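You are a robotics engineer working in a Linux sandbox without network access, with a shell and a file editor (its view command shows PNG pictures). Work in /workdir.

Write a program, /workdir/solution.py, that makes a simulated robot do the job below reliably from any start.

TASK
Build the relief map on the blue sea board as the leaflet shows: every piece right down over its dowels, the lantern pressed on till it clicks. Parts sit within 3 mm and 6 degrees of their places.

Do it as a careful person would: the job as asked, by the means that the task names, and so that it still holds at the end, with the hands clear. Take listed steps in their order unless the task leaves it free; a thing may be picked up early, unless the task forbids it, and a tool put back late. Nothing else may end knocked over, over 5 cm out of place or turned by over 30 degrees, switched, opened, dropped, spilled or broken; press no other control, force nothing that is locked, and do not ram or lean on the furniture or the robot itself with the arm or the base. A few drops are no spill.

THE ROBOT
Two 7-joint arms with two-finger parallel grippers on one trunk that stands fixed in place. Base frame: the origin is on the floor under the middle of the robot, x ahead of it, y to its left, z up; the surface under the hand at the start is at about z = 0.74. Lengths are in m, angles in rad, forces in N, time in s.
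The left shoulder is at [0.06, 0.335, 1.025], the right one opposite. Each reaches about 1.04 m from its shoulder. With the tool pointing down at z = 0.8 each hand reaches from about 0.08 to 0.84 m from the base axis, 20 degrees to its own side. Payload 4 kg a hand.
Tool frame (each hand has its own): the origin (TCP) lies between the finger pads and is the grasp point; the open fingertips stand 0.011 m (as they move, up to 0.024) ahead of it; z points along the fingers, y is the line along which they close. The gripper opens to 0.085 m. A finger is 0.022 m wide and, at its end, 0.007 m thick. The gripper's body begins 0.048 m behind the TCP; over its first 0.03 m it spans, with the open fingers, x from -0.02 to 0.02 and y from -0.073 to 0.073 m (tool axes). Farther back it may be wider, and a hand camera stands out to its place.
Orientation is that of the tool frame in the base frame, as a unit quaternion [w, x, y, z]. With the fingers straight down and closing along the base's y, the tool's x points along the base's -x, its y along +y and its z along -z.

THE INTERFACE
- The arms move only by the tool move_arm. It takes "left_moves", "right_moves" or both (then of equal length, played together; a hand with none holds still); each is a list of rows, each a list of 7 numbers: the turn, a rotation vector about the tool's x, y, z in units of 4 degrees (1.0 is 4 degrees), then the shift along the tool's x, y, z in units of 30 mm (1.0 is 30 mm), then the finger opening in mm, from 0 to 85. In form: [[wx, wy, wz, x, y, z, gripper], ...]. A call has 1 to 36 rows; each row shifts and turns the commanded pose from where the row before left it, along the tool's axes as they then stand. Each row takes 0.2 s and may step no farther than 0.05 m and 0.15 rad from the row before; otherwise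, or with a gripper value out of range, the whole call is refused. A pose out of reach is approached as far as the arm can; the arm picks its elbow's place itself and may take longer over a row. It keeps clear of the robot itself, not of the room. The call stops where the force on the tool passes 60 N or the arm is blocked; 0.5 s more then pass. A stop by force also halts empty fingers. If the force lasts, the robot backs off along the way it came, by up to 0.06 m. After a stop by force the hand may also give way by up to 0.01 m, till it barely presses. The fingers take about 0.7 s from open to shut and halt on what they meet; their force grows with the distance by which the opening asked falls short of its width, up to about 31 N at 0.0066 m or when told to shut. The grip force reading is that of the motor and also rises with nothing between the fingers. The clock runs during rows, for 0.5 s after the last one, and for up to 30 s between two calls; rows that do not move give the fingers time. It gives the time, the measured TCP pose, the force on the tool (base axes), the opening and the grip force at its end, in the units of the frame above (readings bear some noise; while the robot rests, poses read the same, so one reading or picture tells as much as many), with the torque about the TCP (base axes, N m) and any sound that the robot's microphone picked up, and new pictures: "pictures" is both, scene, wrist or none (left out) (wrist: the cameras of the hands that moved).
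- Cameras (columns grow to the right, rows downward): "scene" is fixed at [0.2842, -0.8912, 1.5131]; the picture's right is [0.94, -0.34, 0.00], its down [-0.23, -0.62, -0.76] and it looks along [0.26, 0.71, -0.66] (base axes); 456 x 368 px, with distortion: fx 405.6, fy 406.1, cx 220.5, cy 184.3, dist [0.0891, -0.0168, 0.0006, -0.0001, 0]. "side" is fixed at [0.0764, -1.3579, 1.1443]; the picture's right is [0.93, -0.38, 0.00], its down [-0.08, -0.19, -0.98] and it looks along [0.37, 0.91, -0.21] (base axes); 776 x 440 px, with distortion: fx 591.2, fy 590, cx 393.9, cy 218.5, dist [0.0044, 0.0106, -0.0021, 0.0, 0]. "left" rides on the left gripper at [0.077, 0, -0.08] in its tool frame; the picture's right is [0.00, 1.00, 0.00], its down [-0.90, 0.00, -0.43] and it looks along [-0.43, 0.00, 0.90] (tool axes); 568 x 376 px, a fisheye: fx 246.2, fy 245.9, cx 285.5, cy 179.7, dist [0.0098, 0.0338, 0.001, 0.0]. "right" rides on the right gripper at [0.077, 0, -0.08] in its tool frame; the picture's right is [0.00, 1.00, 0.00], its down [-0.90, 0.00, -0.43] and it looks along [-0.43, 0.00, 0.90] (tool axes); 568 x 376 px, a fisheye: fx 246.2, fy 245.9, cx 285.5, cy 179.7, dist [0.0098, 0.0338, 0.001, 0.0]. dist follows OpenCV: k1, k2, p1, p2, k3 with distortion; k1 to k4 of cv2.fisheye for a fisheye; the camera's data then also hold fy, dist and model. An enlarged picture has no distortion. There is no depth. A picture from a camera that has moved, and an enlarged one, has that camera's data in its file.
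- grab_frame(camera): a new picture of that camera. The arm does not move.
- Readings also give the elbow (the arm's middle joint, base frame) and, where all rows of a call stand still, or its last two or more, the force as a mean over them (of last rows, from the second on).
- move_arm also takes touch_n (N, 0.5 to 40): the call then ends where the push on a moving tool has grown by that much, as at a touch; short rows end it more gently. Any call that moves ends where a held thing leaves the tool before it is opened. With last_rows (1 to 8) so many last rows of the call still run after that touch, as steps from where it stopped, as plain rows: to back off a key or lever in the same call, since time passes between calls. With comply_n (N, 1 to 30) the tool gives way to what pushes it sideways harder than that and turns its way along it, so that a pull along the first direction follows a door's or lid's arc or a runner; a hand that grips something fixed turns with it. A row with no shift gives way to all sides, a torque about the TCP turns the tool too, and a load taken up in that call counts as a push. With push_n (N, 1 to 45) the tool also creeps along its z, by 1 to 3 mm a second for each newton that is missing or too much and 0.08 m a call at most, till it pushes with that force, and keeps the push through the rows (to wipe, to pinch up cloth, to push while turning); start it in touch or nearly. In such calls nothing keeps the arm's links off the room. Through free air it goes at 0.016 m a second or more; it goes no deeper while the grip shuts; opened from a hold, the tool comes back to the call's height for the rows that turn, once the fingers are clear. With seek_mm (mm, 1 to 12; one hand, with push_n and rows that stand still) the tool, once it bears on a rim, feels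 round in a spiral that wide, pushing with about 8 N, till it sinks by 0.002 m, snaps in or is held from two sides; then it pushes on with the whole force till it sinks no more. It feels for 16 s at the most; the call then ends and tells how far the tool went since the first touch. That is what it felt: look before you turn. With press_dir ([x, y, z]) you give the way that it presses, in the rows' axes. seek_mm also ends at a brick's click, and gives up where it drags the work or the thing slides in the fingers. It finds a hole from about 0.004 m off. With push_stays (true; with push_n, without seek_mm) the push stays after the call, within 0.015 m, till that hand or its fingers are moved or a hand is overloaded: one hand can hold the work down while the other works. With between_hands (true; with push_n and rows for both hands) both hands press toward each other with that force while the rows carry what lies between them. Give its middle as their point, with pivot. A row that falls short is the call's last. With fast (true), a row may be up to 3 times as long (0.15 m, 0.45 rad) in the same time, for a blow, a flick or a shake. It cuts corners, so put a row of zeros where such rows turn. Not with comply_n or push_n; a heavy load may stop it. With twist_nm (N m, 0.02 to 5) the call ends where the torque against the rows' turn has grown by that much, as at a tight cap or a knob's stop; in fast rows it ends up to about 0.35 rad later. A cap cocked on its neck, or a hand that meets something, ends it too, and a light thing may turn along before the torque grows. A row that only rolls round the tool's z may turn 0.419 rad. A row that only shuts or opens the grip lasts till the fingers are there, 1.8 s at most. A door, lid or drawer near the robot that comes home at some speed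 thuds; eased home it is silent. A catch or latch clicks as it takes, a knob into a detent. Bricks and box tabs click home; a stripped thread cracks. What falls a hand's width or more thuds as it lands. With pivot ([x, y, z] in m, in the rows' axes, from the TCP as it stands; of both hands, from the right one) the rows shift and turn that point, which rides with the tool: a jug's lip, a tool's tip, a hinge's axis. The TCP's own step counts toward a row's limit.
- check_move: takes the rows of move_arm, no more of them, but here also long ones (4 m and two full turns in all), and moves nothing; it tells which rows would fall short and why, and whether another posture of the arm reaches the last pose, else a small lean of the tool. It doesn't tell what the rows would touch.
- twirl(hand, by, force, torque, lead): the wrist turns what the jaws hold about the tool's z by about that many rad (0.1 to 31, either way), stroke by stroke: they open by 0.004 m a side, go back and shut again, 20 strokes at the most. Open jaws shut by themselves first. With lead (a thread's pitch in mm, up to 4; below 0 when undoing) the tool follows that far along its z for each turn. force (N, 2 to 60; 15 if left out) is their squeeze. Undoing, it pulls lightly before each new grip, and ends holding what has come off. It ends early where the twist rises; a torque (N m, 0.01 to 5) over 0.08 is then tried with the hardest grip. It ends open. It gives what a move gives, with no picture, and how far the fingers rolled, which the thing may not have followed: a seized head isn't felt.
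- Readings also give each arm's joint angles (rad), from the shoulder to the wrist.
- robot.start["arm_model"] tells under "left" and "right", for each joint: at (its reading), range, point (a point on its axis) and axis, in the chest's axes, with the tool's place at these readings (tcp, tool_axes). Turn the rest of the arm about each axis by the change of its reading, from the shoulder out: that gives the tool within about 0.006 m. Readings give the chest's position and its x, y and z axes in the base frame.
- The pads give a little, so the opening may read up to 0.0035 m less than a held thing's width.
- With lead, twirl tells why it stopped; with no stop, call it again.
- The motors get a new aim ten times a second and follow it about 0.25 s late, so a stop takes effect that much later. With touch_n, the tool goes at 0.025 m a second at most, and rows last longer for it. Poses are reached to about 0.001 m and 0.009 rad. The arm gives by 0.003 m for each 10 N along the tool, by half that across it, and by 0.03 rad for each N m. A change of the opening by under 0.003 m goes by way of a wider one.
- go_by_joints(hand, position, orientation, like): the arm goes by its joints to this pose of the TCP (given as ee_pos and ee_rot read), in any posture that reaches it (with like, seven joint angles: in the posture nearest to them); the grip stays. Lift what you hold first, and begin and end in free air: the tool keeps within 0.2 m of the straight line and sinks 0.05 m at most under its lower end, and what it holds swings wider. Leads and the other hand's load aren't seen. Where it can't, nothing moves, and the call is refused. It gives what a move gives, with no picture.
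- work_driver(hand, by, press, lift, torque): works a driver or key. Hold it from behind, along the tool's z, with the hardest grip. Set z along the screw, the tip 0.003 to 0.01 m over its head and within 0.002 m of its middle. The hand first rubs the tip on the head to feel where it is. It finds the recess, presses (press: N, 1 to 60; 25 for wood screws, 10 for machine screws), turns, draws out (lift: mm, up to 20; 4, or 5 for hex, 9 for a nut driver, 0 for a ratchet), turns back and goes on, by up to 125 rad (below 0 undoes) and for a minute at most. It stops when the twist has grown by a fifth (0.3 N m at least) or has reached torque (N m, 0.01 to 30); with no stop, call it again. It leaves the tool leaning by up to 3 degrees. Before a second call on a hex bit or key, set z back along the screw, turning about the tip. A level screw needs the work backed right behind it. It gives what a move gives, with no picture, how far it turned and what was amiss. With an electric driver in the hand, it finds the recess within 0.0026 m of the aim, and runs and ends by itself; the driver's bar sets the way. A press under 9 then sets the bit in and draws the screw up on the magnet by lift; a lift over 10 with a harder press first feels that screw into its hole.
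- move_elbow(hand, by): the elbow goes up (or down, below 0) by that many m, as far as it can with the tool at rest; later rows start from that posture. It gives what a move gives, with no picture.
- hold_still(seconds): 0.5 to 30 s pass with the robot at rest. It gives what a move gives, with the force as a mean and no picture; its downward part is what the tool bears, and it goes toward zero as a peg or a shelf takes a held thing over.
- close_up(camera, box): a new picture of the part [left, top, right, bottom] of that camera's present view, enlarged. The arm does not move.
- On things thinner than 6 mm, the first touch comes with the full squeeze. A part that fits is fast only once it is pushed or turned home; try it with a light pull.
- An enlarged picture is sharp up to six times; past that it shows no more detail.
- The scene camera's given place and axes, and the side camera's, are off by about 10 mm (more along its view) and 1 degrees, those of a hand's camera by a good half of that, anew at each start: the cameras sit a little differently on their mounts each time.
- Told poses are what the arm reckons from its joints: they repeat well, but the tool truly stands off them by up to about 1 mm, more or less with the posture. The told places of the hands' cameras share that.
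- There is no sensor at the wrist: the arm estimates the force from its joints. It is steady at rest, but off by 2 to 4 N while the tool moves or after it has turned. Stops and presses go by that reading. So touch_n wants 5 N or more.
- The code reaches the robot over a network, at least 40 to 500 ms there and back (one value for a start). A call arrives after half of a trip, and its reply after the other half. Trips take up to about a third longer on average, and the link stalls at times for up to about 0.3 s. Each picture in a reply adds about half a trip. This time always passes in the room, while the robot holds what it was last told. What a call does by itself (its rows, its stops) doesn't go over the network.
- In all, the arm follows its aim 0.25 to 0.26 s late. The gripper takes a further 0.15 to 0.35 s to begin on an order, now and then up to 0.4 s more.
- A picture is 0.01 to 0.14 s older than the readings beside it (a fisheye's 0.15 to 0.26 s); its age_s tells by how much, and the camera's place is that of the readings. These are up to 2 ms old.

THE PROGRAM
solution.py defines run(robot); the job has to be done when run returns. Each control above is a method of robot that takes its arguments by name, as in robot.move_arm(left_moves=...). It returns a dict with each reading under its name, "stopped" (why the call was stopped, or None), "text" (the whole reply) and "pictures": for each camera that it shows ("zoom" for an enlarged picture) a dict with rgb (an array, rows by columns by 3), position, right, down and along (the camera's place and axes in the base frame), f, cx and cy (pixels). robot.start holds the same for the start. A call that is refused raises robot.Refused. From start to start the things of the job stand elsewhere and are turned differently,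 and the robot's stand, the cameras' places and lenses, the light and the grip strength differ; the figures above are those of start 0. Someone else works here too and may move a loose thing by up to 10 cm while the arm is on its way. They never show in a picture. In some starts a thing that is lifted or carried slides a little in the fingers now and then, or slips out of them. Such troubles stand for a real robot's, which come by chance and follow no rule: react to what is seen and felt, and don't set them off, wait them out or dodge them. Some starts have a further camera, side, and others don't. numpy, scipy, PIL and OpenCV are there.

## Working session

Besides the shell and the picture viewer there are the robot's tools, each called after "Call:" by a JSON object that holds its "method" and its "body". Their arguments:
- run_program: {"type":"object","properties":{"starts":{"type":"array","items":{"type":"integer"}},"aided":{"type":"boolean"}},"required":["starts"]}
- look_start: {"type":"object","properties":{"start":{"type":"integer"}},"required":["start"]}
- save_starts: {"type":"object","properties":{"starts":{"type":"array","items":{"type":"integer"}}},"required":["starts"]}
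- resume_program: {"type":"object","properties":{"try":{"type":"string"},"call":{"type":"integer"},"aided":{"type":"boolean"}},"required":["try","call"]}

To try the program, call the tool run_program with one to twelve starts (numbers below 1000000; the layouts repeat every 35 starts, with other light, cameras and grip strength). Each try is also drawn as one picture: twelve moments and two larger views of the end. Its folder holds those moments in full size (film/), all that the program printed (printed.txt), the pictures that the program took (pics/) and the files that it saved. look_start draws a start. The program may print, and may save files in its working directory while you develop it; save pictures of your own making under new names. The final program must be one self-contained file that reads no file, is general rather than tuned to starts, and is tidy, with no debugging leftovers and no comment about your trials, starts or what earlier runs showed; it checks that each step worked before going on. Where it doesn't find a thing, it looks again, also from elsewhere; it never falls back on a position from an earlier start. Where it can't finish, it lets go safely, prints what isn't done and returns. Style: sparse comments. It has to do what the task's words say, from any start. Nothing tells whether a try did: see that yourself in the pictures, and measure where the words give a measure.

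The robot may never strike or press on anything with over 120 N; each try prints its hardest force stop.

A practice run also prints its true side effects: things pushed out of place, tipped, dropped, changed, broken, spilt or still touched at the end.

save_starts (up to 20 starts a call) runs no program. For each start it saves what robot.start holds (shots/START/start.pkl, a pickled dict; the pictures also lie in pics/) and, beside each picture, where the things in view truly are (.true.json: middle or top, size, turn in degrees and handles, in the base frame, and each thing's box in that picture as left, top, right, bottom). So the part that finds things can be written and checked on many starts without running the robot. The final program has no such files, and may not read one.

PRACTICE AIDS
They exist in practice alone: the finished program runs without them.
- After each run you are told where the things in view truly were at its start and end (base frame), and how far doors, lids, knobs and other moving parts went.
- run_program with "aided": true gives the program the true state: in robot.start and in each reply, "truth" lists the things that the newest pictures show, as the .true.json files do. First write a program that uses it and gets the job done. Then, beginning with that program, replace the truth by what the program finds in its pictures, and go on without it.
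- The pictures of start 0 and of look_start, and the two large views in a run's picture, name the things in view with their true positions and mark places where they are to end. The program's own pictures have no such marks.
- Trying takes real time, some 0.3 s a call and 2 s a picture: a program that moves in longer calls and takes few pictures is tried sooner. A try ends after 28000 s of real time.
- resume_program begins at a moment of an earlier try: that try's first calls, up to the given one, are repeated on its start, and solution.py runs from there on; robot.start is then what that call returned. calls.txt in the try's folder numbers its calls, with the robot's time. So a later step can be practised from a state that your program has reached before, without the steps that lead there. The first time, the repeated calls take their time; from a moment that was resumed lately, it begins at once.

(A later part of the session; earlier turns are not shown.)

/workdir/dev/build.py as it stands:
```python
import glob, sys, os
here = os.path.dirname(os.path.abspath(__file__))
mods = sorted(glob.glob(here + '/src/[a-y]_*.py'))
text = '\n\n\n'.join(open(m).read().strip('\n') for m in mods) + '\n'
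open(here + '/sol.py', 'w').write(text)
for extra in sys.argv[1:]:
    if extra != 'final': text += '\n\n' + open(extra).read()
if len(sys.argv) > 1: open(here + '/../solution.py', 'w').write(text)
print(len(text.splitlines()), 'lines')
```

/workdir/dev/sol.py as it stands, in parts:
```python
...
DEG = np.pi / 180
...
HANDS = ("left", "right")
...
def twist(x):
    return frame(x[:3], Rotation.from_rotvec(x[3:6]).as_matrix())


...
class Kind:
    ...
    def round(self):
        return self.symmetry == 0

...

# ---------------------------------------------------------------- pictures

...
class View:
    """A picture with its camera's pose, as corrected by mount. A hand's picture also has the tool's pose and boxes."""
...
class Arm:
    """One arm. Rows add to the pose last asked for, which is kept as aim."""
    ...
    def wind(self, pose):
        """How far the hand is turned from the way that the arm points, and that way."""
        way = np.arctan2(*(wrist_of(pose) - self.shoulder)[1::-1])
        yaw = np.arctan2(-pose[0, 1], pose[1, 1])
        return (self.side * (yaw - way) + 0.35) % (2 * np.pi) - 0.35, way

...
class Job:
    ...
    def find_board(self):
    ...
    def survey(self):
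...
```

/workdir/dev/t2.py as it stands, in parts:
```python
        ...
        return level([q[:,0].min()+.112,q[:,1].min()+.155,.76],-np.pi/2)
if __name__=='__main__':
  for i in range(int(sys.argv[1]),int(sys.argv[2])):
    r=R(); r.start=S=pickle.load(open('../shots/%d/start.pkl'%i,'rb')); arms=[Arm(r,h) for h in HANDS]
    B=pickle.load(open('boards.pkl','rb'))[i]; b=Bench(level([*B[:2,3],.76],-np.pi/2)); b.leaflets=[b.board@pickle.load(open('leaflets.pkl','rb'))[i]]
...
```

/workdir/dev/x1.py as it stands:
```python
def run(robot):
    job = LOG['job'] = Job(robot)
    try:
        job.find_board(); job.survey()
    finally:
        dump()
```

Call:
{"method": "run_program", "body": {"starts": [0,17,19]}}

```text
start 0: the program crashed; ended at 21 s after 9 calls; force stops 0; side effects: none; picture: runs/009_start0/film.png
truly, at the start (base frame, m): long beach layer middle [0.644, 0.208, 0.746], turned 177.0 degrees; middle beach layer middle [0.585, 0.438, 0.746], turned 63.0 degrees; short beach layer middle [0.373, -0.355, 0.746], turned 88.0 degrees; long grass layer middle [0.795, 0.468, 0.746], turned 179.0 degrees; short grass layer middle [0.641, -0.338, 0.746], turned -136.0 degrees; rock layer middle [0.864, -0.283, 0.746], turned 156.0 degrees; long hill layer middle [0.727, 0.314, 0.746], turned -14.0 degrees; short hill layer middle [0.681, -0.536, 0.746], turned 134.0 degrees; snow layer middle [0.446, 0.334, 0.746], turned 121.0 degrees; model tree middle [0.746, -0.34, 0.762], turned -118.0 degrees; model tree middle [0.436, -0.136, 0.762], turned -172.0 degrees; model tree middle [0.536, -0.257, 0.762], turned 169.0 degrees; model tree middle [0.492, -0.399, 0.762], turned -3.0 degrees; castle tower middle [0.754, -0.416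, 0.761], turned -34.0 degrees; model lighthouse middle [0.37, -0.136, 0.768], turned 30.0 degrees; model bridge middle [0.69, -0.235, 0.751], turned -31.0 degrees
truly, at the end (base frame, m): long beach layer middle [0.644, 0.208, 0.746], turned 177.0 degrees; middle beach layer middle [0.585, 0.438, 0.746], turned 63.0 degrees; short beach layer middle [0.373, -0.355, 0.746], turned 88.0 degrees; long grass layer middle [0.795, 0.468, 0.746], turned 179.0 degrees; short grass layer middle [0.641, -0.338, 0.746], turned -136.0 degrees; rock layer middle [0.864, -0.283, 0.746], turned 156.0 degrees; long hill layer middle [0.727, 0.314, 0.746], turned -14.0 degrees; short hill layer middle [0.681, -0.536, 0.746], turned 134.0 degrees; snow layer middle [0.446, 0.334, 0.746], turned 121.0 degrees; model tree middle [0.746, -0.34, 0.762], turned -118.0 degrees; model tree middle [0.436, -0.136, 0.762], turned -172.0 degrees; model tree middle [0.536, -0.257, 0.762], turned 169.0 degrees; model tree middle [0.492, -0.399, 0.762], turned -3.0 degrees; castle tower middle [0.754, -0.416, 0.761], turned -34.0 degrees; model lighthouse middle [0.37, -0.136, 0.768], turned 30.0 degrees; model bridge middle [0.69, -0.235, 0.751], turned -31.0 degrees
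real 28 s, cpu 2 s, 5 calls, 4 views
Traceback (most recent call last):
  File "solution.py", line 1184, in run
    job.find_board(); job.survey()
                      ~~~~~~~~~~^^
  File "solution.py", line 1138, in survey
    view = self.look_at(apply(bench.board, np.array([0, 0.17, 0.02])), 0.34, [arm], None, wind=3.2, lean=50 * DEG)
  File "solution.py", line 1115, in look_at
    raise Setback("no viewpoint")
<run_path>.Setback: no viewpoint

start 17: the program crashed; ended at 19 s after 9 calls; force stops 0; side effects: none; picture: runs/009_start17/film.png
truly, at the start (base frame, m): long beach layer middle [0.628, 0.242, 0.746], turned -179.0 degrees; middle beach layer middle [0.531, 0.514, 0.746], turned 88.0 degrees; short beach layer middle [0.325, -0.04, 0.746], turned 108.0 degrees; long grass layer middle [0.648, 0.49, 0.746], turned -89.0 degrees; short grass layer middle [0.4, -0.382, 0.746], turned 18.0 degrees; rock layer middle [0.678, -0.281, 0.746], turned -172.0 degrees; long hill layer middle [0.37, 0.282, 0.746], turned -119.0 degrees; short hill layer middle [0.757, -0.309, 0.746], turned 102.0 degrees; snow layer middle [0.862, 0.322, 0.746], turned 154.0 degrees; model tree middle [0.44, -0.238, 0.762], turned -1.0 degrees; model tree middle [0.924, -0.263, 0.762], turned 29.0 degrees; model tree middle [0.375, -0.461, 0.762], turned -17.0 degrees; model tree middle [0.566, -0.414, 0.762], turned -6.0 degrees; castle tower middle [0.516, -0.254, 0.761], turned 142.0 degrees; model lighthouse middle [0.521, -0.203, 0.768], turned -92.0 degrees; model bridge middle [0.644, -0.187, 0.751], turned 13.0 degrees
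truly, at the end (base frame, m): long beach layer middle [0.628, 0.242, 0.746], turned -179.0 degrees; middle beach layer middle [0.531, 0.514, 0.746], turned 88.0 degrees; short beach layer middle [0.325, -0.04, 0.746], turned 108.0 degrees; long grass layer middle [0.648, 0.49, 0.746], turned -89.0 degrees; short grass layer middle [0.4, -0.382, 0.746], turned 18.0 degrees; rock layer middle [0.678, -0.281, 0.746], turned -172.0 degrees; long hill layer middle [0.37, 0.282, 0.746], turned -119.0 degrees; short hill layer middle [0.757, -0.309, 0.746], turned 102.0 degrees; snow layer middle [0.862, 0.322, 0.746], turned 154.0 degrees; model tree middle [0.44, -0.238, 0.762], turned -1.0 degrees; model tree middle [0.924, -0.263, 0.762], turned 29.0 degrees; model tree middle [0.375, -0.461, 0.762], turned -17.0 degrees; model tree middle [0.566, -0.414, 0.762], turned -6.0 degrees; castle tower middle [0.516, -0.254, 0.761], turned 142.0 degrees; model lighthouse middle [0.521, -0.203, 0.768], turned -92.0 degrees; model bridge middle [0.644, -0.187, 0.751], turned 13.0 degrees
real 26 s, cpu 2 s, 5 calls, 4 views
Traceback (most recent call last):
  File "solution.py", line 1184, in run
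    job.find_board(); job.survey()
                      ~~~~~~~~~~^^
  File "solution.py", line 1138, in survey
    view = self.look_at(apply(bench.board, np.array([0, 0.17, 0.02])), 0.34, [arm], None, wind=3.2, lean=50 * DEG)
  File "solution.py", line 1115, in look_at
    raise Setback("no viewpoint")
<run_path>.Setback: no viewpoint

start 19: the program crashed; ended at 25 s after 9 calls; force stops 0; side effects: none; picture: runs/009_start19/film.png
truly, at the start (base frame, m): long beach layer middle [0.659, 0.32, 0.746], turned -180.0 degrees; middle beach layer middle [0.704, 0.628, 0.746], turned 108.0 degrees; short beach layer middle [0.639, -0.094, 0.746], turned 177.0 degrees; long grass layer middle [0.68, 0.409, 0.746], turned -5.0 degrees; short grass layer middle [0.459, -0.035, 0.746], turned 96.0 degrees; rock layer middle [0.903, -0.073, 0.746], turned 75.0 degrees; long hill layer middle [0.895, 0.478, 0.746], turned -69.0 degrees; short hill layer middle [0.473, -0.224, 0.746], turned -38.0 degrees; snow layer middle [0.413, 0.328, 0.746], turned 35.0 degrees; model tree middle [0.632, -0.395, 0.762], turned -142.0 degrees; model tree middle [0.806, -0.07, 0.762], turned 139.0 degrees; model tree middle [0.398, -0.237, 0.762], turned -36.0 degrees; model tree middle [0.656, -0.291, 0.762], turned -19.0 degrees; castle tower middle [0.776, -0.205, 0.761], turned -56.0 degrees; model lighthouse middle [0.531, -0.091, 0.768], turned -132.0 degrees; model bridge middle [0.606, -0.174, 0.751], turned -174.0 degrees
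truly, at the end (base frame, m): long beach layer middle [0.659, 0.32, 0.746], turned -180.0 degrees; middle beach layer middle [0.704, 0.628, 0.746], turned 108.0 degrees; short beach layer middle [0.639, -0.094, 0.746], turned 177.0 degrees; long grass layer middle [0.68, 0.409, 0.746], turned -5.0 degrees; short grass layer middle [0.459, -0.035, 0.746], turned 96.0 degrees; rock layer middle [0.903, -0.073, 0.746], turned 75.0 degrees; long hill layer middle [0.895, 0.478, 0.746], turned -69.0 degrees; short hill layer middle [0.473, -0.224, 0.746], turned -38.0 degrees; snow layer middle [0.413, 0.328, 0.746], turned 35.0 degrees; model tree middle [0.632, -0.395, 0.762], turned -142.0 degrees; model tree middle [0.806, -0.07, 0.762], turned 139.0 degrees; model tree middle [0.398, -0.237, 0.762], turned -36.0 degrees; model tree middle [0.656, -0.291, 0.762], turned -19.0 degrees; castle tower middle [0.776, -0.205, 0.761], turned -56.0 degrees; model lighthouse middle [0.531, -0.091, 0.768], turned -132.0 degrees; model bridge middle [0.606, -0.174, 0.751], turned -174.0 degrees
real 31 s, cpu 2 s, 5 calls, 4 views
Traceback (most recent call last):
  File "solution.py", line 1184, in run
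    job.find_board(); job.survey()
                      ~~~~~~~~~~^^
  File "solution.py", line 1138, in survey
    view = self.look_at(apply(bench.board, np.array([0, 0.17, 0.02])), 0.34, [arm], None, wind=3.2, lean=50 * DEG)
  File "solution.py", line 1115, in look_at
    raise Setback("no viewpoint")
<run_path>.Setback: no viewpoint
```

```bash
cd /workdir/dev; sed -i 's/np.array(\[0, 0.17, 0.02\])), 0.34/np.array([0, 0.11, 0.03])), 0.32/' src/h_job.py; python build.py x_log.py x1.py; cat > mock.py <<'EOF'
from sol import *
import pickle, sys
class Robot:
    class Refused(Exception): pass
    def __init__(s,i):
        s.start=pickle.load(open('../shots/%d/start.pkl'%i,'rb')); s.r=dict(s.start); s.P={h:Arm(s,h).pose for h in HANDS}; s.n=0
    def move_arm(s,**k):
        for h in HANDS:
            for r in k.get(h+'_moves',[]):
                assert norm(r[:3])*4*DEG<=.15 and norm(r[3:6])*.03<=.05,r
                s.P[h]=s.P[h]@twist(np.r_[np.array(r[3:6])*.03,np.array(r[:3])*4*DEG]); s.n+=1
            s.r[h+'_ee_pos']=s.P[h][:3,3]; s.r[h+'_ee_rot']=np.roll(Rotation.from_matrix(s.P[h][:3,:3]).as_quat(),1)
        return dict(s.r)
if __name__=='__main__':
  for i in (0,10,22,26):
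    r=Robot(i); j=Job(r); j.find_board()
    def look(a,p=None):
        t=a.pose; print(a.name[0],t[:3,3].round(2),'w%.1f l%.0f'%(a.wind(t)[0],np.arcsin(t[2,0])/DEG),r.n,end=' | '); return View(r.start['pictures'][a.name])
    Arm.look=look
    try: j.survey()
    except Exception as e: print('EXC',repr(e))
    print()
EOF
python mock.py 2>&1 | cut -c1-700
```

```text
1186 lines
l [ 0.6  -0.03  0.93] w0.2 l0 28 | l [0.61 0.03 0.94] w2.0 l10 48 | l [0.53 0.   0.92] w3.4 l20 62 | l [ 0.56 -0.05  0.94] w4.3 l10 73 | l [0.55 0.04 0.93] w3.4 l50 97 | looking from elsewhere: no clear way
looking from elsewhere: no clear way
looking from elsewhere: no clear way
looking from elsewhere: no clear way
looking from elsewhere: no clear way
looking from elsewhere: no clear way
EXC Setback('no viewpoint')

l [0.64 0.16 0.95] w0.3 l-0 29 | l [0.61 0.22 0.94] w1.7 l10 46 | l [0.52 0.2  0.92] w3.0 l20 60 | l [0.56 0.12 0.94] w4.4 l10 74 | l [0.57 0.16 0.96] w3.7 l50 94 | l [0.7  0.53 1.07] w3.2 l10 120 | l [0.42 0.51 1.07] w3.5 l10 130 | l [0.36 0.22 1.07] w3.6 l10 140 | r [0.59 0.16 0.95] w0.4 l-15 187 | r [0.61 0.1  0.94] w2.2 l10 209 | looking from elsewhere: no clear way
r [0.54 0.1  0.92] w3.1 l20 220 | r [0.55 0.16 0.94] w4.0 l10 231 | r [0.54 0.09 0.93] w3.7 l50 250 | r [ 0.7  -0.2   1.07] w3.8 l10 277 | r [ 0.4  -0.2   1.07] w4.0 l10 287 | r [0.36 0.08 1.07] w3.8 l10 297 | calibration 8 0.22940895598460642
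leaflet [(array([ 0.074,  0.164, -0.015,  0.   , -0.001,  0.049]), np.float64(0.48), 450), (array([ 0.075,  0.175, -0.024, -0.   ,  0.   ,  0.043]), np.float64(0.5756207674943566), 443)]
missing ['rock', 'long grass', 'lighthouse', 'tree', 'tree']

l [0.69 0.12 0.95] w0.3 l-0 28 | l [0.66 0.18 0.94] w1.7 l10 45 | l [0.52 0.12 0.88] w3.8 l40 75 | l [0.62 0.08 0.94] w4.4 l10 95 | looking from elsewhere: no clear way
l [0.58 0.12 0.92] w3.8 l50 116 | l [0.7  0.49 1.07] w3.3 l10 143 | l [0.4  0.49 1.07] w3.1 l10 153 | l [0.36 0.21 1.07] w3.1 l10 163 | r [0.65 0.11 0.95] w0.3 l-15 208 | r [0.66 0.03 0.92] w2.0 l20 231 | r [0.58 0.04 0.91] w2.9 l30 245 | r [0.58 0.16 0.92] w4.4 l20 262 | r [0.56 0.03 0.89] w3.5 l50 283 | r [ 0.7  -0.24  1.07] w3.7 l10 311 | r [ 0.4  -0.24  1.07] w3.9 l10 321 | r [0.36 0.04 1.07] w3.7 l10 331 | calibration 8 0.24250331428171548
leaflet [(array([-0.06 ,  0.16 , -0.019, -0.   , -0.   ,  0.013]), np.float64(0.4730941704035874), 446), (array([-0.02 ,  0.164, -0.023,  0.   ,  0.001,  0.006]), np.float64(0.5), 464)]
missing []

l [ 0.65 -0.03  0.95] w0.2 l-15 28 | l [0.67 0.03 0.94] w2.0 l10 50 | looking from elsewhere: no clear way
l [0.59 0.05 0.91] w2.8 l30 66 | l [ 0.61 -0.06  0.94] w4.2 l10 84 | l [0.56 0.06 0.89] w3.3 l50 112 | looking from elsewhere: no clear way
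looking from elsewhere: no clear way
looking from elsewhere: no clear way
looking from elsewhere: no clear way
looking from elsewhere: no clear way
looking from elsewhere: no clear way
EXC Setback('no viewpoint')
```

```bash
cd /workdir/dev; wc -l src/*.py; cat src/a_head.py src/b_solids.py src/c_parts.py
```

```text
   73 src/a_head.py
  150 src/b_solids.py
  117 src/c_parts.py
  151 src/d_views.py
  158 src/e_arm.py
  213 src/f_plan.py
  201 src/g_find.py
   79 src/h_job.py
 1142 total
"""Builds the relief map of the leaflet on the sea board with the two hand cameras."""
import functools
import itertools
from dataclasses import dataclass

import cv2
import numpy as np
from numpy.linalg import inv, norm
from scipy.interpolate import CubicSpline
from scipy.optimize import least_squares
from scipy.spatial.transform import Rotation

MM = 0.001
DEG = np.pi / 180
UP = np.array([0.0, 0.0, 1.0])
HANDS = ("left", "right")
SIDE = {"left": 1, "right": -1}


class Setback(Exception):
    """A step did not work out and may be tried again."""


# ---------------------------------------------------------------- poses

def frame(origin=(0, 0, 0), axes=np.eye(3)):
    pose = np.eye(4)
    pose[:3, :3], pose[:3, 3] = axes, origin
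    return pose


def twist(x):
    return frame(x[:3], Rotation.from_rotvec(x[3:6]).as_matrix())


def untwist(pose):
    return np.r_[pose[:3, 3], Rotation.from_matrix(pose[:3, :3]).as_rotvec()]


def level(origin, yaw=0.0):
    return twist(np.r_[origin, 0, 0, yaw])


def shifted(pose, shift):
    return frame(shift) @ pose


def apply(pose, points):
    return points @ pose[:3, :3].T + pose[:3, 3]


def yaw_of(pose):
    return np.arctan2(pose[1, 0], pose[0, 0])


def tilt_of(pose):
    return np.arccos(np.clip(pose[2, 2], -1, 1))


def wrap(angle):
    return (angle + np.pi) % (2 * np.pi) - np.pi


def unit(v):
    return v / (norm(v, axis=-1, keepdims=True) + 1e-12)


def grid(*axes):
    return np.stack(np.meshgrid(*axes, indexing="ij"), -1).reshape(-1, len(axes))


def spread(low, high, step):
    return np.linspace(low, high, int(np.ceil((high - low) / step - 1e-9)) + 1)


# ---------------------------------------------------------------- solids
# A solid's edges(eye) gives points, tangents, outward directions and which of them show as edges.

def circle(angles):
    return np.stack([np.cos(angles), np.sin(angles), 0 * angles], -1)


def stack(groups):
    return tuple(np.concatenate(column) for column in zip(*groups))


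class Lathe:
    """A turned solid. The profile lists (radius, height) in mm from the foot up; lines are rims that show as creases."""

    def __init__(self, profile, at=(0, 0), lines=(), skip=()):
        self.r, self.z = np.array(profile, float).T * MM
        self.at = np.r_[at, 0] * MM
        self.lines, self.skip = list(lines), list(skip)
        self.low = self.at + [-self.r.max(), -self.r.max(), self.z[0]]
        self.high = self.at + [self.r.max(), self.r.max(), self.z[-1]]

    def contains(self, points):
        q = points - self.at
        return np.hypot(q[..., 0], q[..., 1]) < np.interp(q[..., 2], self.z, self.r, left=0, right=0)

    def skin(self):
        heights = np.unique(np.r_[self.z, spread(self.z[0], self.z[-1], 5 * MM)])
        rings = np.interp(heights, self.z, self.r)[:, None, None] * circle(np.arange(12) * np.pi / 6)
        return (rings + heights[:, None, None] * UP).reshape(-1, 3) + self.at

    def edges(self, eye):
        eye = eye - self.at
        away, toward = np.hypot(*eye[:2]) + 1e-9, np.arctan2(eye[1], eye[0])
        r, z = np.r_[0, self.r, 0], np.r_[self.z[0], self.z, self.z[-1]]
        dr, dz = np.diff(r), np.diff(z)
        bias = dz * r[:-1] + dr * (eye[2] - z[:-1])
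        groups = []
        for k in range(len(self.r)):
            angles = spread(0, 2 * np.pi, 0.26 if self.r[k] > 5 * MM else 0.45)[:-1]
            below, above = (dz[j] * away * np.cos(angles) > bias[j] for j in (k, k + 1))
            shows = (below | above) if k in self.lines else (below != above)
            out = circle(toward + angles)
            groups.append((self.r[k] * out + self.z[k] * UP, np.cross(UP, out), out, shows & (k not in self.skip)))
        for k in np.flatnonzero(dz > 2.2 * MM):
            cosine = bias[k] / (dz[k] * away)
            count = int(dz[k] / (2.2 * MM) + 0.01)
            along = (np.arange(count)[:, None] + 0.5) / count
            for side in (-1, 1):
                out = circle(np.full(count, toward + side * np.arccos(np.clip(cosine, -1, 1))))
                step = dr[k] * out + dz[k] * UP
                groups.append((r[k] * out + z[k] * UP + along * step, unit(step), out, np.full(count, abs(cosine) < 0.95)))
        points, *rest = stack(groups)
        return (points + self.at, *rest)


class Slab:
    """A plate with an anticlockwise outline and holes (x, diameter) on its x axis, in mm, set in place by pose."""

    def __init__(self, outline, bottom, top, holes=(), pose=np.eye(4), marks=(), foot=True):
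        self.outline = np.array(outline, float) * MM
        self.bottom, self.top, self.pose, self.foot = bottom * MM, top * MM, pose, foot
        self.holes = np.array(holes, float).reshape(-1, 2) * [MM, MM / 2]
        ring = np.roll(self.outline, -self.outline[:, 0].argmin(), 0)
        turn = ring[:, 0].argmax()
        self.lower, self.upper = ring[:turn + 1].T, np.r_[ring[turn:], ring[:1]][::-1].T
        self.rim = self.sample(self.outline)
        self.prints = [self.sample(np.array(mark) * MM) for mark in marks]
        for x, radius in self.holes:
            out = circle(np.arange(20) * np.pi / 10)
            self.prints.append(([x, 0, 0] + radius * out, np.cross(out, UP)))
        self.low, self.high = self.skin().min(0), self.skin().max(0)

    @staticmethod
    def sample(outline):
        ring = np.c_[np.r_[outline, outline[:1]], np.zeros(len(outline) + 1)]
        length = np.r_[0, np.cumsum(norm(np.diff(ring, axis=0), axis=1))]
        stations = spread(0, length[-1], np.clip(length[-1] / 150, 2.5 * MM, 6 * MM))[:-1] + 1.1 * MM
        points, ahead = (np.stack([np.interp(stations + d, length, c) for c in ring.T], 1) for d in (0, 1e-5))
        return points, unit(ahead - points)

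    def span(self, x):
        return np.interp(x, *self.lower, left=0, right=0), np.interp(x, *self.upper, left=0, right=0)

    def contains(self, points):
        q = apply(inv(self.pose), points)
        low, high = self.span(q[..., 0])
        return (q[..., 1] > low) & (q[..., 1] < high) & (q[..., 2] > self.bottom) & (q[..., 2] < self.top)

    def skin(self):
        inner = grid(*(spread(a, b, 8 * MM) for a, b in zip(self.outline.min(0), self.outline.max(0))), [self.top])
        low, high = self.span(inner[:, 0])
        rims = [self.rim[0] + z * UP for z in (self.bottom, self.top)]
        return apply(self.pose, np.concatenate(rims + [inner[(inner[:, 1] > low) & (inner[:, 1] < high)]]))

    def edges(self, eye):
        eye = apply(inv(self.pose), eye)
        near, far = (self.top, self.bottom) if eye[2] > self.bottom else (self.bottom, self.top)
        groups = [(p + near * UP, t, np.cross(t, UP), np.ones(len(p), bool)) for p, t in [self.rim] + self.prints]
        points, tangents = self.rim[0] + far * UP, self.rim[1]
        out = np.cross(tangents, UP)
        groups.append((points, tangents, out, ((unit(eye - points) * out).sum(1) > 0.15) & self.foot))
        points, tangents, out, shows = stack(groups)
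        return apply(self.pose, points), tangents @ self.pose[:3, :3].T, out @ self.pose[:3, :3].T, shows


class Body:
    """Solids that move as one. Those listed as hiding only block the view."""

    def __init__(self, solids, hiding=()):
        self.solids, self.bulk = list(solids), list(solids) + list(hiding)
        self.skin = np.concatenate([s.skin() for s in self.bulk])
        self.low, self.high = self.skin.min(0), self.skin.max(0)
        self.middle = (self.low + self.high) / 2
        self.radius = norm(self.skin - self.middle, axis=1).max()

    def contains(self, points):
        inside = np.zeros(points.shape[:-1], bool)
        within = ((points > self.low) & (points < self.high)).all(-1)
        q = points[within]
        hit = np.zeros(len(q), bool)
        for s in self.bulk:
            near = ((q > s.low) & (q < s.high)).all(-1)
            if near.any():
                hit[near] |= s.contains(q[near])
        inside[within] = hit
        return inside

    def edges(self, eye):
        return stack([s.edges(eye) for s in self.solids])


def rectangle(x0, y0, x1, y1):
    return [(x0, y0), (x1, y0), (x1, y1), (x0, y1)]


def mirrored(half):
    return list(half) + [(x, -y) for x, y in half[::-1] if y]


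def shore(length, width, radii):
    """The outline whose radii, in percent of an ellipse's, are given at even steps round it."""
    radii = np.array(radii.split(), float) / 100
    curve = CubicSpline(np.linspace(0, 2 * np.pi, len(radii) + 1), np.r_[radii, radii[0]], bc_type="periodic")
    angles = np.linspace(0, 2 * np.pi, 240, endpoint=False)
    return curve(angles)[:, None] * circle(angles)[:, :2] * [length / 2, width / 2]


UPRIGHT = twist([0, 0, 0, np.pi / 2, 0, 0])
# ---------------------------------------------------------------- the kit
# Board frame, in mm: x along the long side toward the star, y away from the star, z up from the blue face.

BOARD_THICKNESS = 20 * MM
DOWELS = [  # x, y, height, diameter
    (-100, 62, 22, 6), (-62, 62, 34, 6), (-12, 62, 47, 9), (26, 62, 58, 6), (106, 62, 22, 6),
    (-114, -24, 22, 6), (-70, -24, 35, 9), (-41, -24, 46, 6), (40, -24, 23, 9), (64, -24, 34, 6), (106, -24, 22, 6),
    (-40, -86, 11, 9), (-8, -86, 11, 6),
]
STAR = circle(np.arange(8) * np.pi / 4)[:, :2] * np.tile([[18.8], [5.1]], (4, 1)) + [120.2, -84.7]
SEA = Slab(rectangle(-149.65, -109.65, 149.65, 109.65), -20, 0, marks=[STAR], foot=False)
BOARD = Body([SEA] + [Lathe([(d / 2, 0), (d / 2, h - 1.2), (d / 2 - 1.2, h)], (x, y), skip=[0]) for x, y, h, d in DOWELS])
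SHEET = Slab(rectangle(-210, 0, 210, 300), -9, 0, pose=twist([0, 0, 2 * MM, 60 * DEG, 0, 0]), foot=False,
             marks=[rectangle(51, 12, 145, 84), rectangle(-202, 8, 202, 97)])
LEAFLET = Body([SHEET], [Slab(rectangle(-210, 0, 210, 200), 0, 3), Slab(rectangle(-150, 130, 150, 200), 0, 200)])


@dataclass(eq=False)
class Kind:
    """A sort of part. It is held at grip (x, z), depth behind the fingertips, with the pads turned by skew."""
    name: str
    body: Body
    tints: tuple  # by which it stands out from the table
    grip: tuple = (0, 0)
    depth: float = 6
    skew: float = 0
    symmetry: int = 1  # equal poses in a full turn; 0 for a turned part

    @property
    def round(self):
        return self.symmetry == 0

    @property
    def flat(self):
        return len(self.body.bulk) == 1 and not self.round


def layer(name, tint, size, holes, radii, grip=0, skew=0):
    return Kind(name, Body([Slab(shore(*size, radii), 0, 12, holes)]), (tint,), (grip, 0), skew=skew * DEG)


TINTS = {  # log of red/green, blue/green and green, each against the table's
    "table": (0, 0, 0), "shade": (0.03, -0.04, -0.45), "white": (-0.04, 0.03, 0.38), "sand": (0.02, -0.39, 0.3),
    "green": (-0.28, -0.8, 0.1), "fir": (-0.48, -0.34, -0.55), "brown": (0.34, -0.43, -0.29),
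    "walnut": (0.38, -0.17, -0.9), "red": (0.85, -0.06, -0.87),
}

LONG_BEACH = layer(
    "long beach", "sand", (252, 57), [(-103, 7), (-65, 7), (-15, 10), (23, 7), (103, 7)],
    "98.9 99.2 100.5 102.2 103.9 105.8 106.9 104.1 96.8 96.9 99.8 102.2 95.2 89.4 88.6 95.8 100.2 96.9 93.6 96.3 "
    "106.5 107.9 106.2 104.6 103.7 103.0 102.0 101.1 100.7 101.1 102.1 103.3 104.8 106.6 108.1 104.5 98.7 100.3 "
    "103.6 96.0 89.7 93.1 98.1 91.5 89.7 98.4 102.6 98.6 97.8 105.0 106.9 105.0 103.2 101.8 100.5 99.4", 3, -1.8)
MIDDLE_BEACH = layer(
    "middle beach", "sand", (132, 55), [(-44, 7), (0, 10), (29, 7)],
    "99.7 100.6 102.6 105.0 107.3 108.7 106.5 97.5 90.7 90.6 94.9 101.3 103.4 101.3 99.7 100.4 103.0 103.9 102.5 100.6 "
    "99.7 100.6 102.0 102.9 103.0 104.1 106.3 105.8 95.6 88.6 90.6 99.1 103.3 100.5 98.4 100.5 104.9 105.0 102.8 100.6",
    0, -6.2)
SHORT_BEACH = layer(
    "short beach", "sand", (112, 54), [(-32, 10), (-8, 7), (34, 7)],
    "99.9 101.7 104.4 103.6 97.1 94.7 97.4 99.6 97.4 94.7 97.1 103.6 104.4 101.6 "
    "99.9 101.7 105.1 106.6 98.8 93.0 97.0 99.0 94.3 92.0 101.3 107.5 105.1 101.7", 0, 1.2)
LONG_GRASS = layer(
    "long grass", "green", (164, 49), [(-63, 7), (-13, 10), (25, 7)],
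    "100.8 101.8 103.9 105.9 105.6 102.9 95.2 93.6 96.5 99.3 95.8 90.2 88.8 96.5 106.5 107.5 106.0 104.6 103.3 101.8 "
    "101.0 101.9 103.3 103.7 104.2 105.9 106.8 96.5 89.4 93.8 97.7 94.0 89.4 94.8 105.3 104.8 102.8 101.6 102.2 101.5",
    0, 4)
SHORT_GRASS = layer(
    "short grass", "green", (83, 44), [(-14.5, 10), (14.5, 7)],
    "99.6 101.1 104.2 107.2 109.2 107.8 99.6 92.1 90.8 96.2 105.1 108.0 105.8 101.5 "
    "99.5 101.1 103.8 103.3 103.9 106.1 104.8 97.0 92.5 95.6 105.6 108.8 105.6 101.6", 0, 5.8)
ROCK = layer(
    "rock", "shade", (59, 35), [(-13, 10), (11, 7)],
    "100.9 102.9 107.6 112.5 113.9 108.2 100.7 97.4 100.1 106.8 111.0 109.0 104.1 99.5 "
    "97.6 99.5 104.5 110.3 113.4 109.0 100.8 97.7 102.2 111.8 116.3 113.3 107.8 103.2", -1)
LONG_HILL = layer(
    "long hill", "brown", (108, 41), [(-22, 10), (16, 7)],
    "100.0 101.9 105.6 108.7 105.4 93.9 89.5 93.4 101.7 104.3 102.8 102.3 102.5 101.0 "
    "99.7 101.5 105.0 105.6 98.3 95.7 100.0 99.9 94.0 92.7 102.9 108.7 105.4 101.8", 0, -6)
SHORT_HILL = layer(
    "short hill", "brown", (64, 34), [(-15, 10), (14, 7)],
    "99.7 101.5 105.1 107.0 103.2 96.5 92.8 93.9 100.1 107.8 110.5 108.7 104.8 101.0 "
    "99.1 101.0 105.8 109.2 108.1 99.5 92.5 92.5 99.3 108.3 111.2 109.2 105.5 101.5", 0, -4)
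SNOW = layer(
    "snow", "white", (78, 34), [(-21, 10), (17, 7)],
    "99.7 101.4 103.5 102.5 99.3 98.0 99.5 101.9 103.3 102.6 102.2 102.9 103.1 101.2 "
    "99.7 101.5 105.3 108.3 105.7 95.5 90.1 92.8 101.4 106.8 106.1 104.7 103.3 101.2", 0, -6)

HULL = Slab(mirrored([(-28, -8.9), (-12, -10.9), (12, -10.4), (24.8, -7), (35.8, 0)]), 0, 12, [(-16, 10), (16, 7)])
SAIL = Slab([(-22, 13), (1, 13), (1, 45), (-3, 45)], -2, 2, pose=UPRIGHT)
BOAT = Kind("boat", Body([HULL, Lathe([(1.4, 12), (1.4, 46)], skip=[0])], [SAIL]), ("walnut",))
DECK = Slab(mirrored([(-54.8, -7.8), (-52.8, -9.8), (52.8, -9.8), (54.8, -7.8)]), 0, 10.5, [(-43, 7), (43, 7)])
ARCH = [(-34.5, 10), (34.5, 10), (34.5, 14), (18, 21), (0, 23), (-18, 21), (-34.5, 14)]
BRIDGE = Kind("bridge", Body([DECK], [Slab(ARCH, z, z + 3.5, pose=UPRIGHT) for z in (-10, 6.5)]), ("red",), symmetry=2)
TREE = Kind("tree", Body([Lathe([(8, 0), (8, 13), (12.5, 13), (12.5, 28.4), (9.1, 36.3), (2.4, 44.3)], lines=[2])]),
            ("fir",), (0, 21), 11, symmetry=0)
LIGHTHOUSE = Kind("lighthouse", Body([Lathe([(11.6, 0), (11.3, 20.6), (11.15, 33), (10.95, 47), (13, 47), (13, 50),
                                             (3, 50), (3, 55.5), (2, 56.5)], lines=[1, 2, 5])]),
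                  ("white", "red"), (0, 48), 16, symmetry=0)
TOWER = Kind("tower", Body([Lathe([(11.5, 0), (11.5, 31), (13.5, 33.5), (13.5, 37)])], [Lathe([(13.2, 37), (13.2, 42)])]),
             ("shade",), (0, 35), 16, symmetry=0)
LANTERN = Kind("lantern", Body([Lathe([(9, 0), (9, 13), (9.5, 13), (9.5, 15), (4, 21)], lines=[2, 3, 4])]),
               ("red",), (0, 10), 7, symmetry=0)


def place(kind, x, y, z, turn=0):
    return kind, level(np.array([x, y, z]) * MM, turn * DEG)


LEAFLET_ORDER = [
    place(SHORT_BEACH, 72, -24, 0), place(MIDDLE_BEACH, -70, -24, 0), place(LONG_BEACH, 3, 62, 0),
    place(ROCK, 53, -24, 12), place(SHORT_GRASS, -55.5, -24, 12), place(LONG_GRASS, 1, 62, 12),
    place(SHORT_HILL, -55, -24, 24), place(LONG_HILL, 10, 62, 24),
    place(BOAT, -24, -86, 0), place(SNOW, 9, 62, 36),
    place(BRIDGE, 106, 19, 12, 90), place(LIGHTHOUSE, 64, -24, 24), place(TOWER, 26, 62, 48),
    place(TREE, -100, 62, 12), place(TREE, -62, 62, 24), place(TREE, -114, -24, 12), place(TREE, -41, -24, 36),
    place(LANTERN, 64, -24, 74),
]
```

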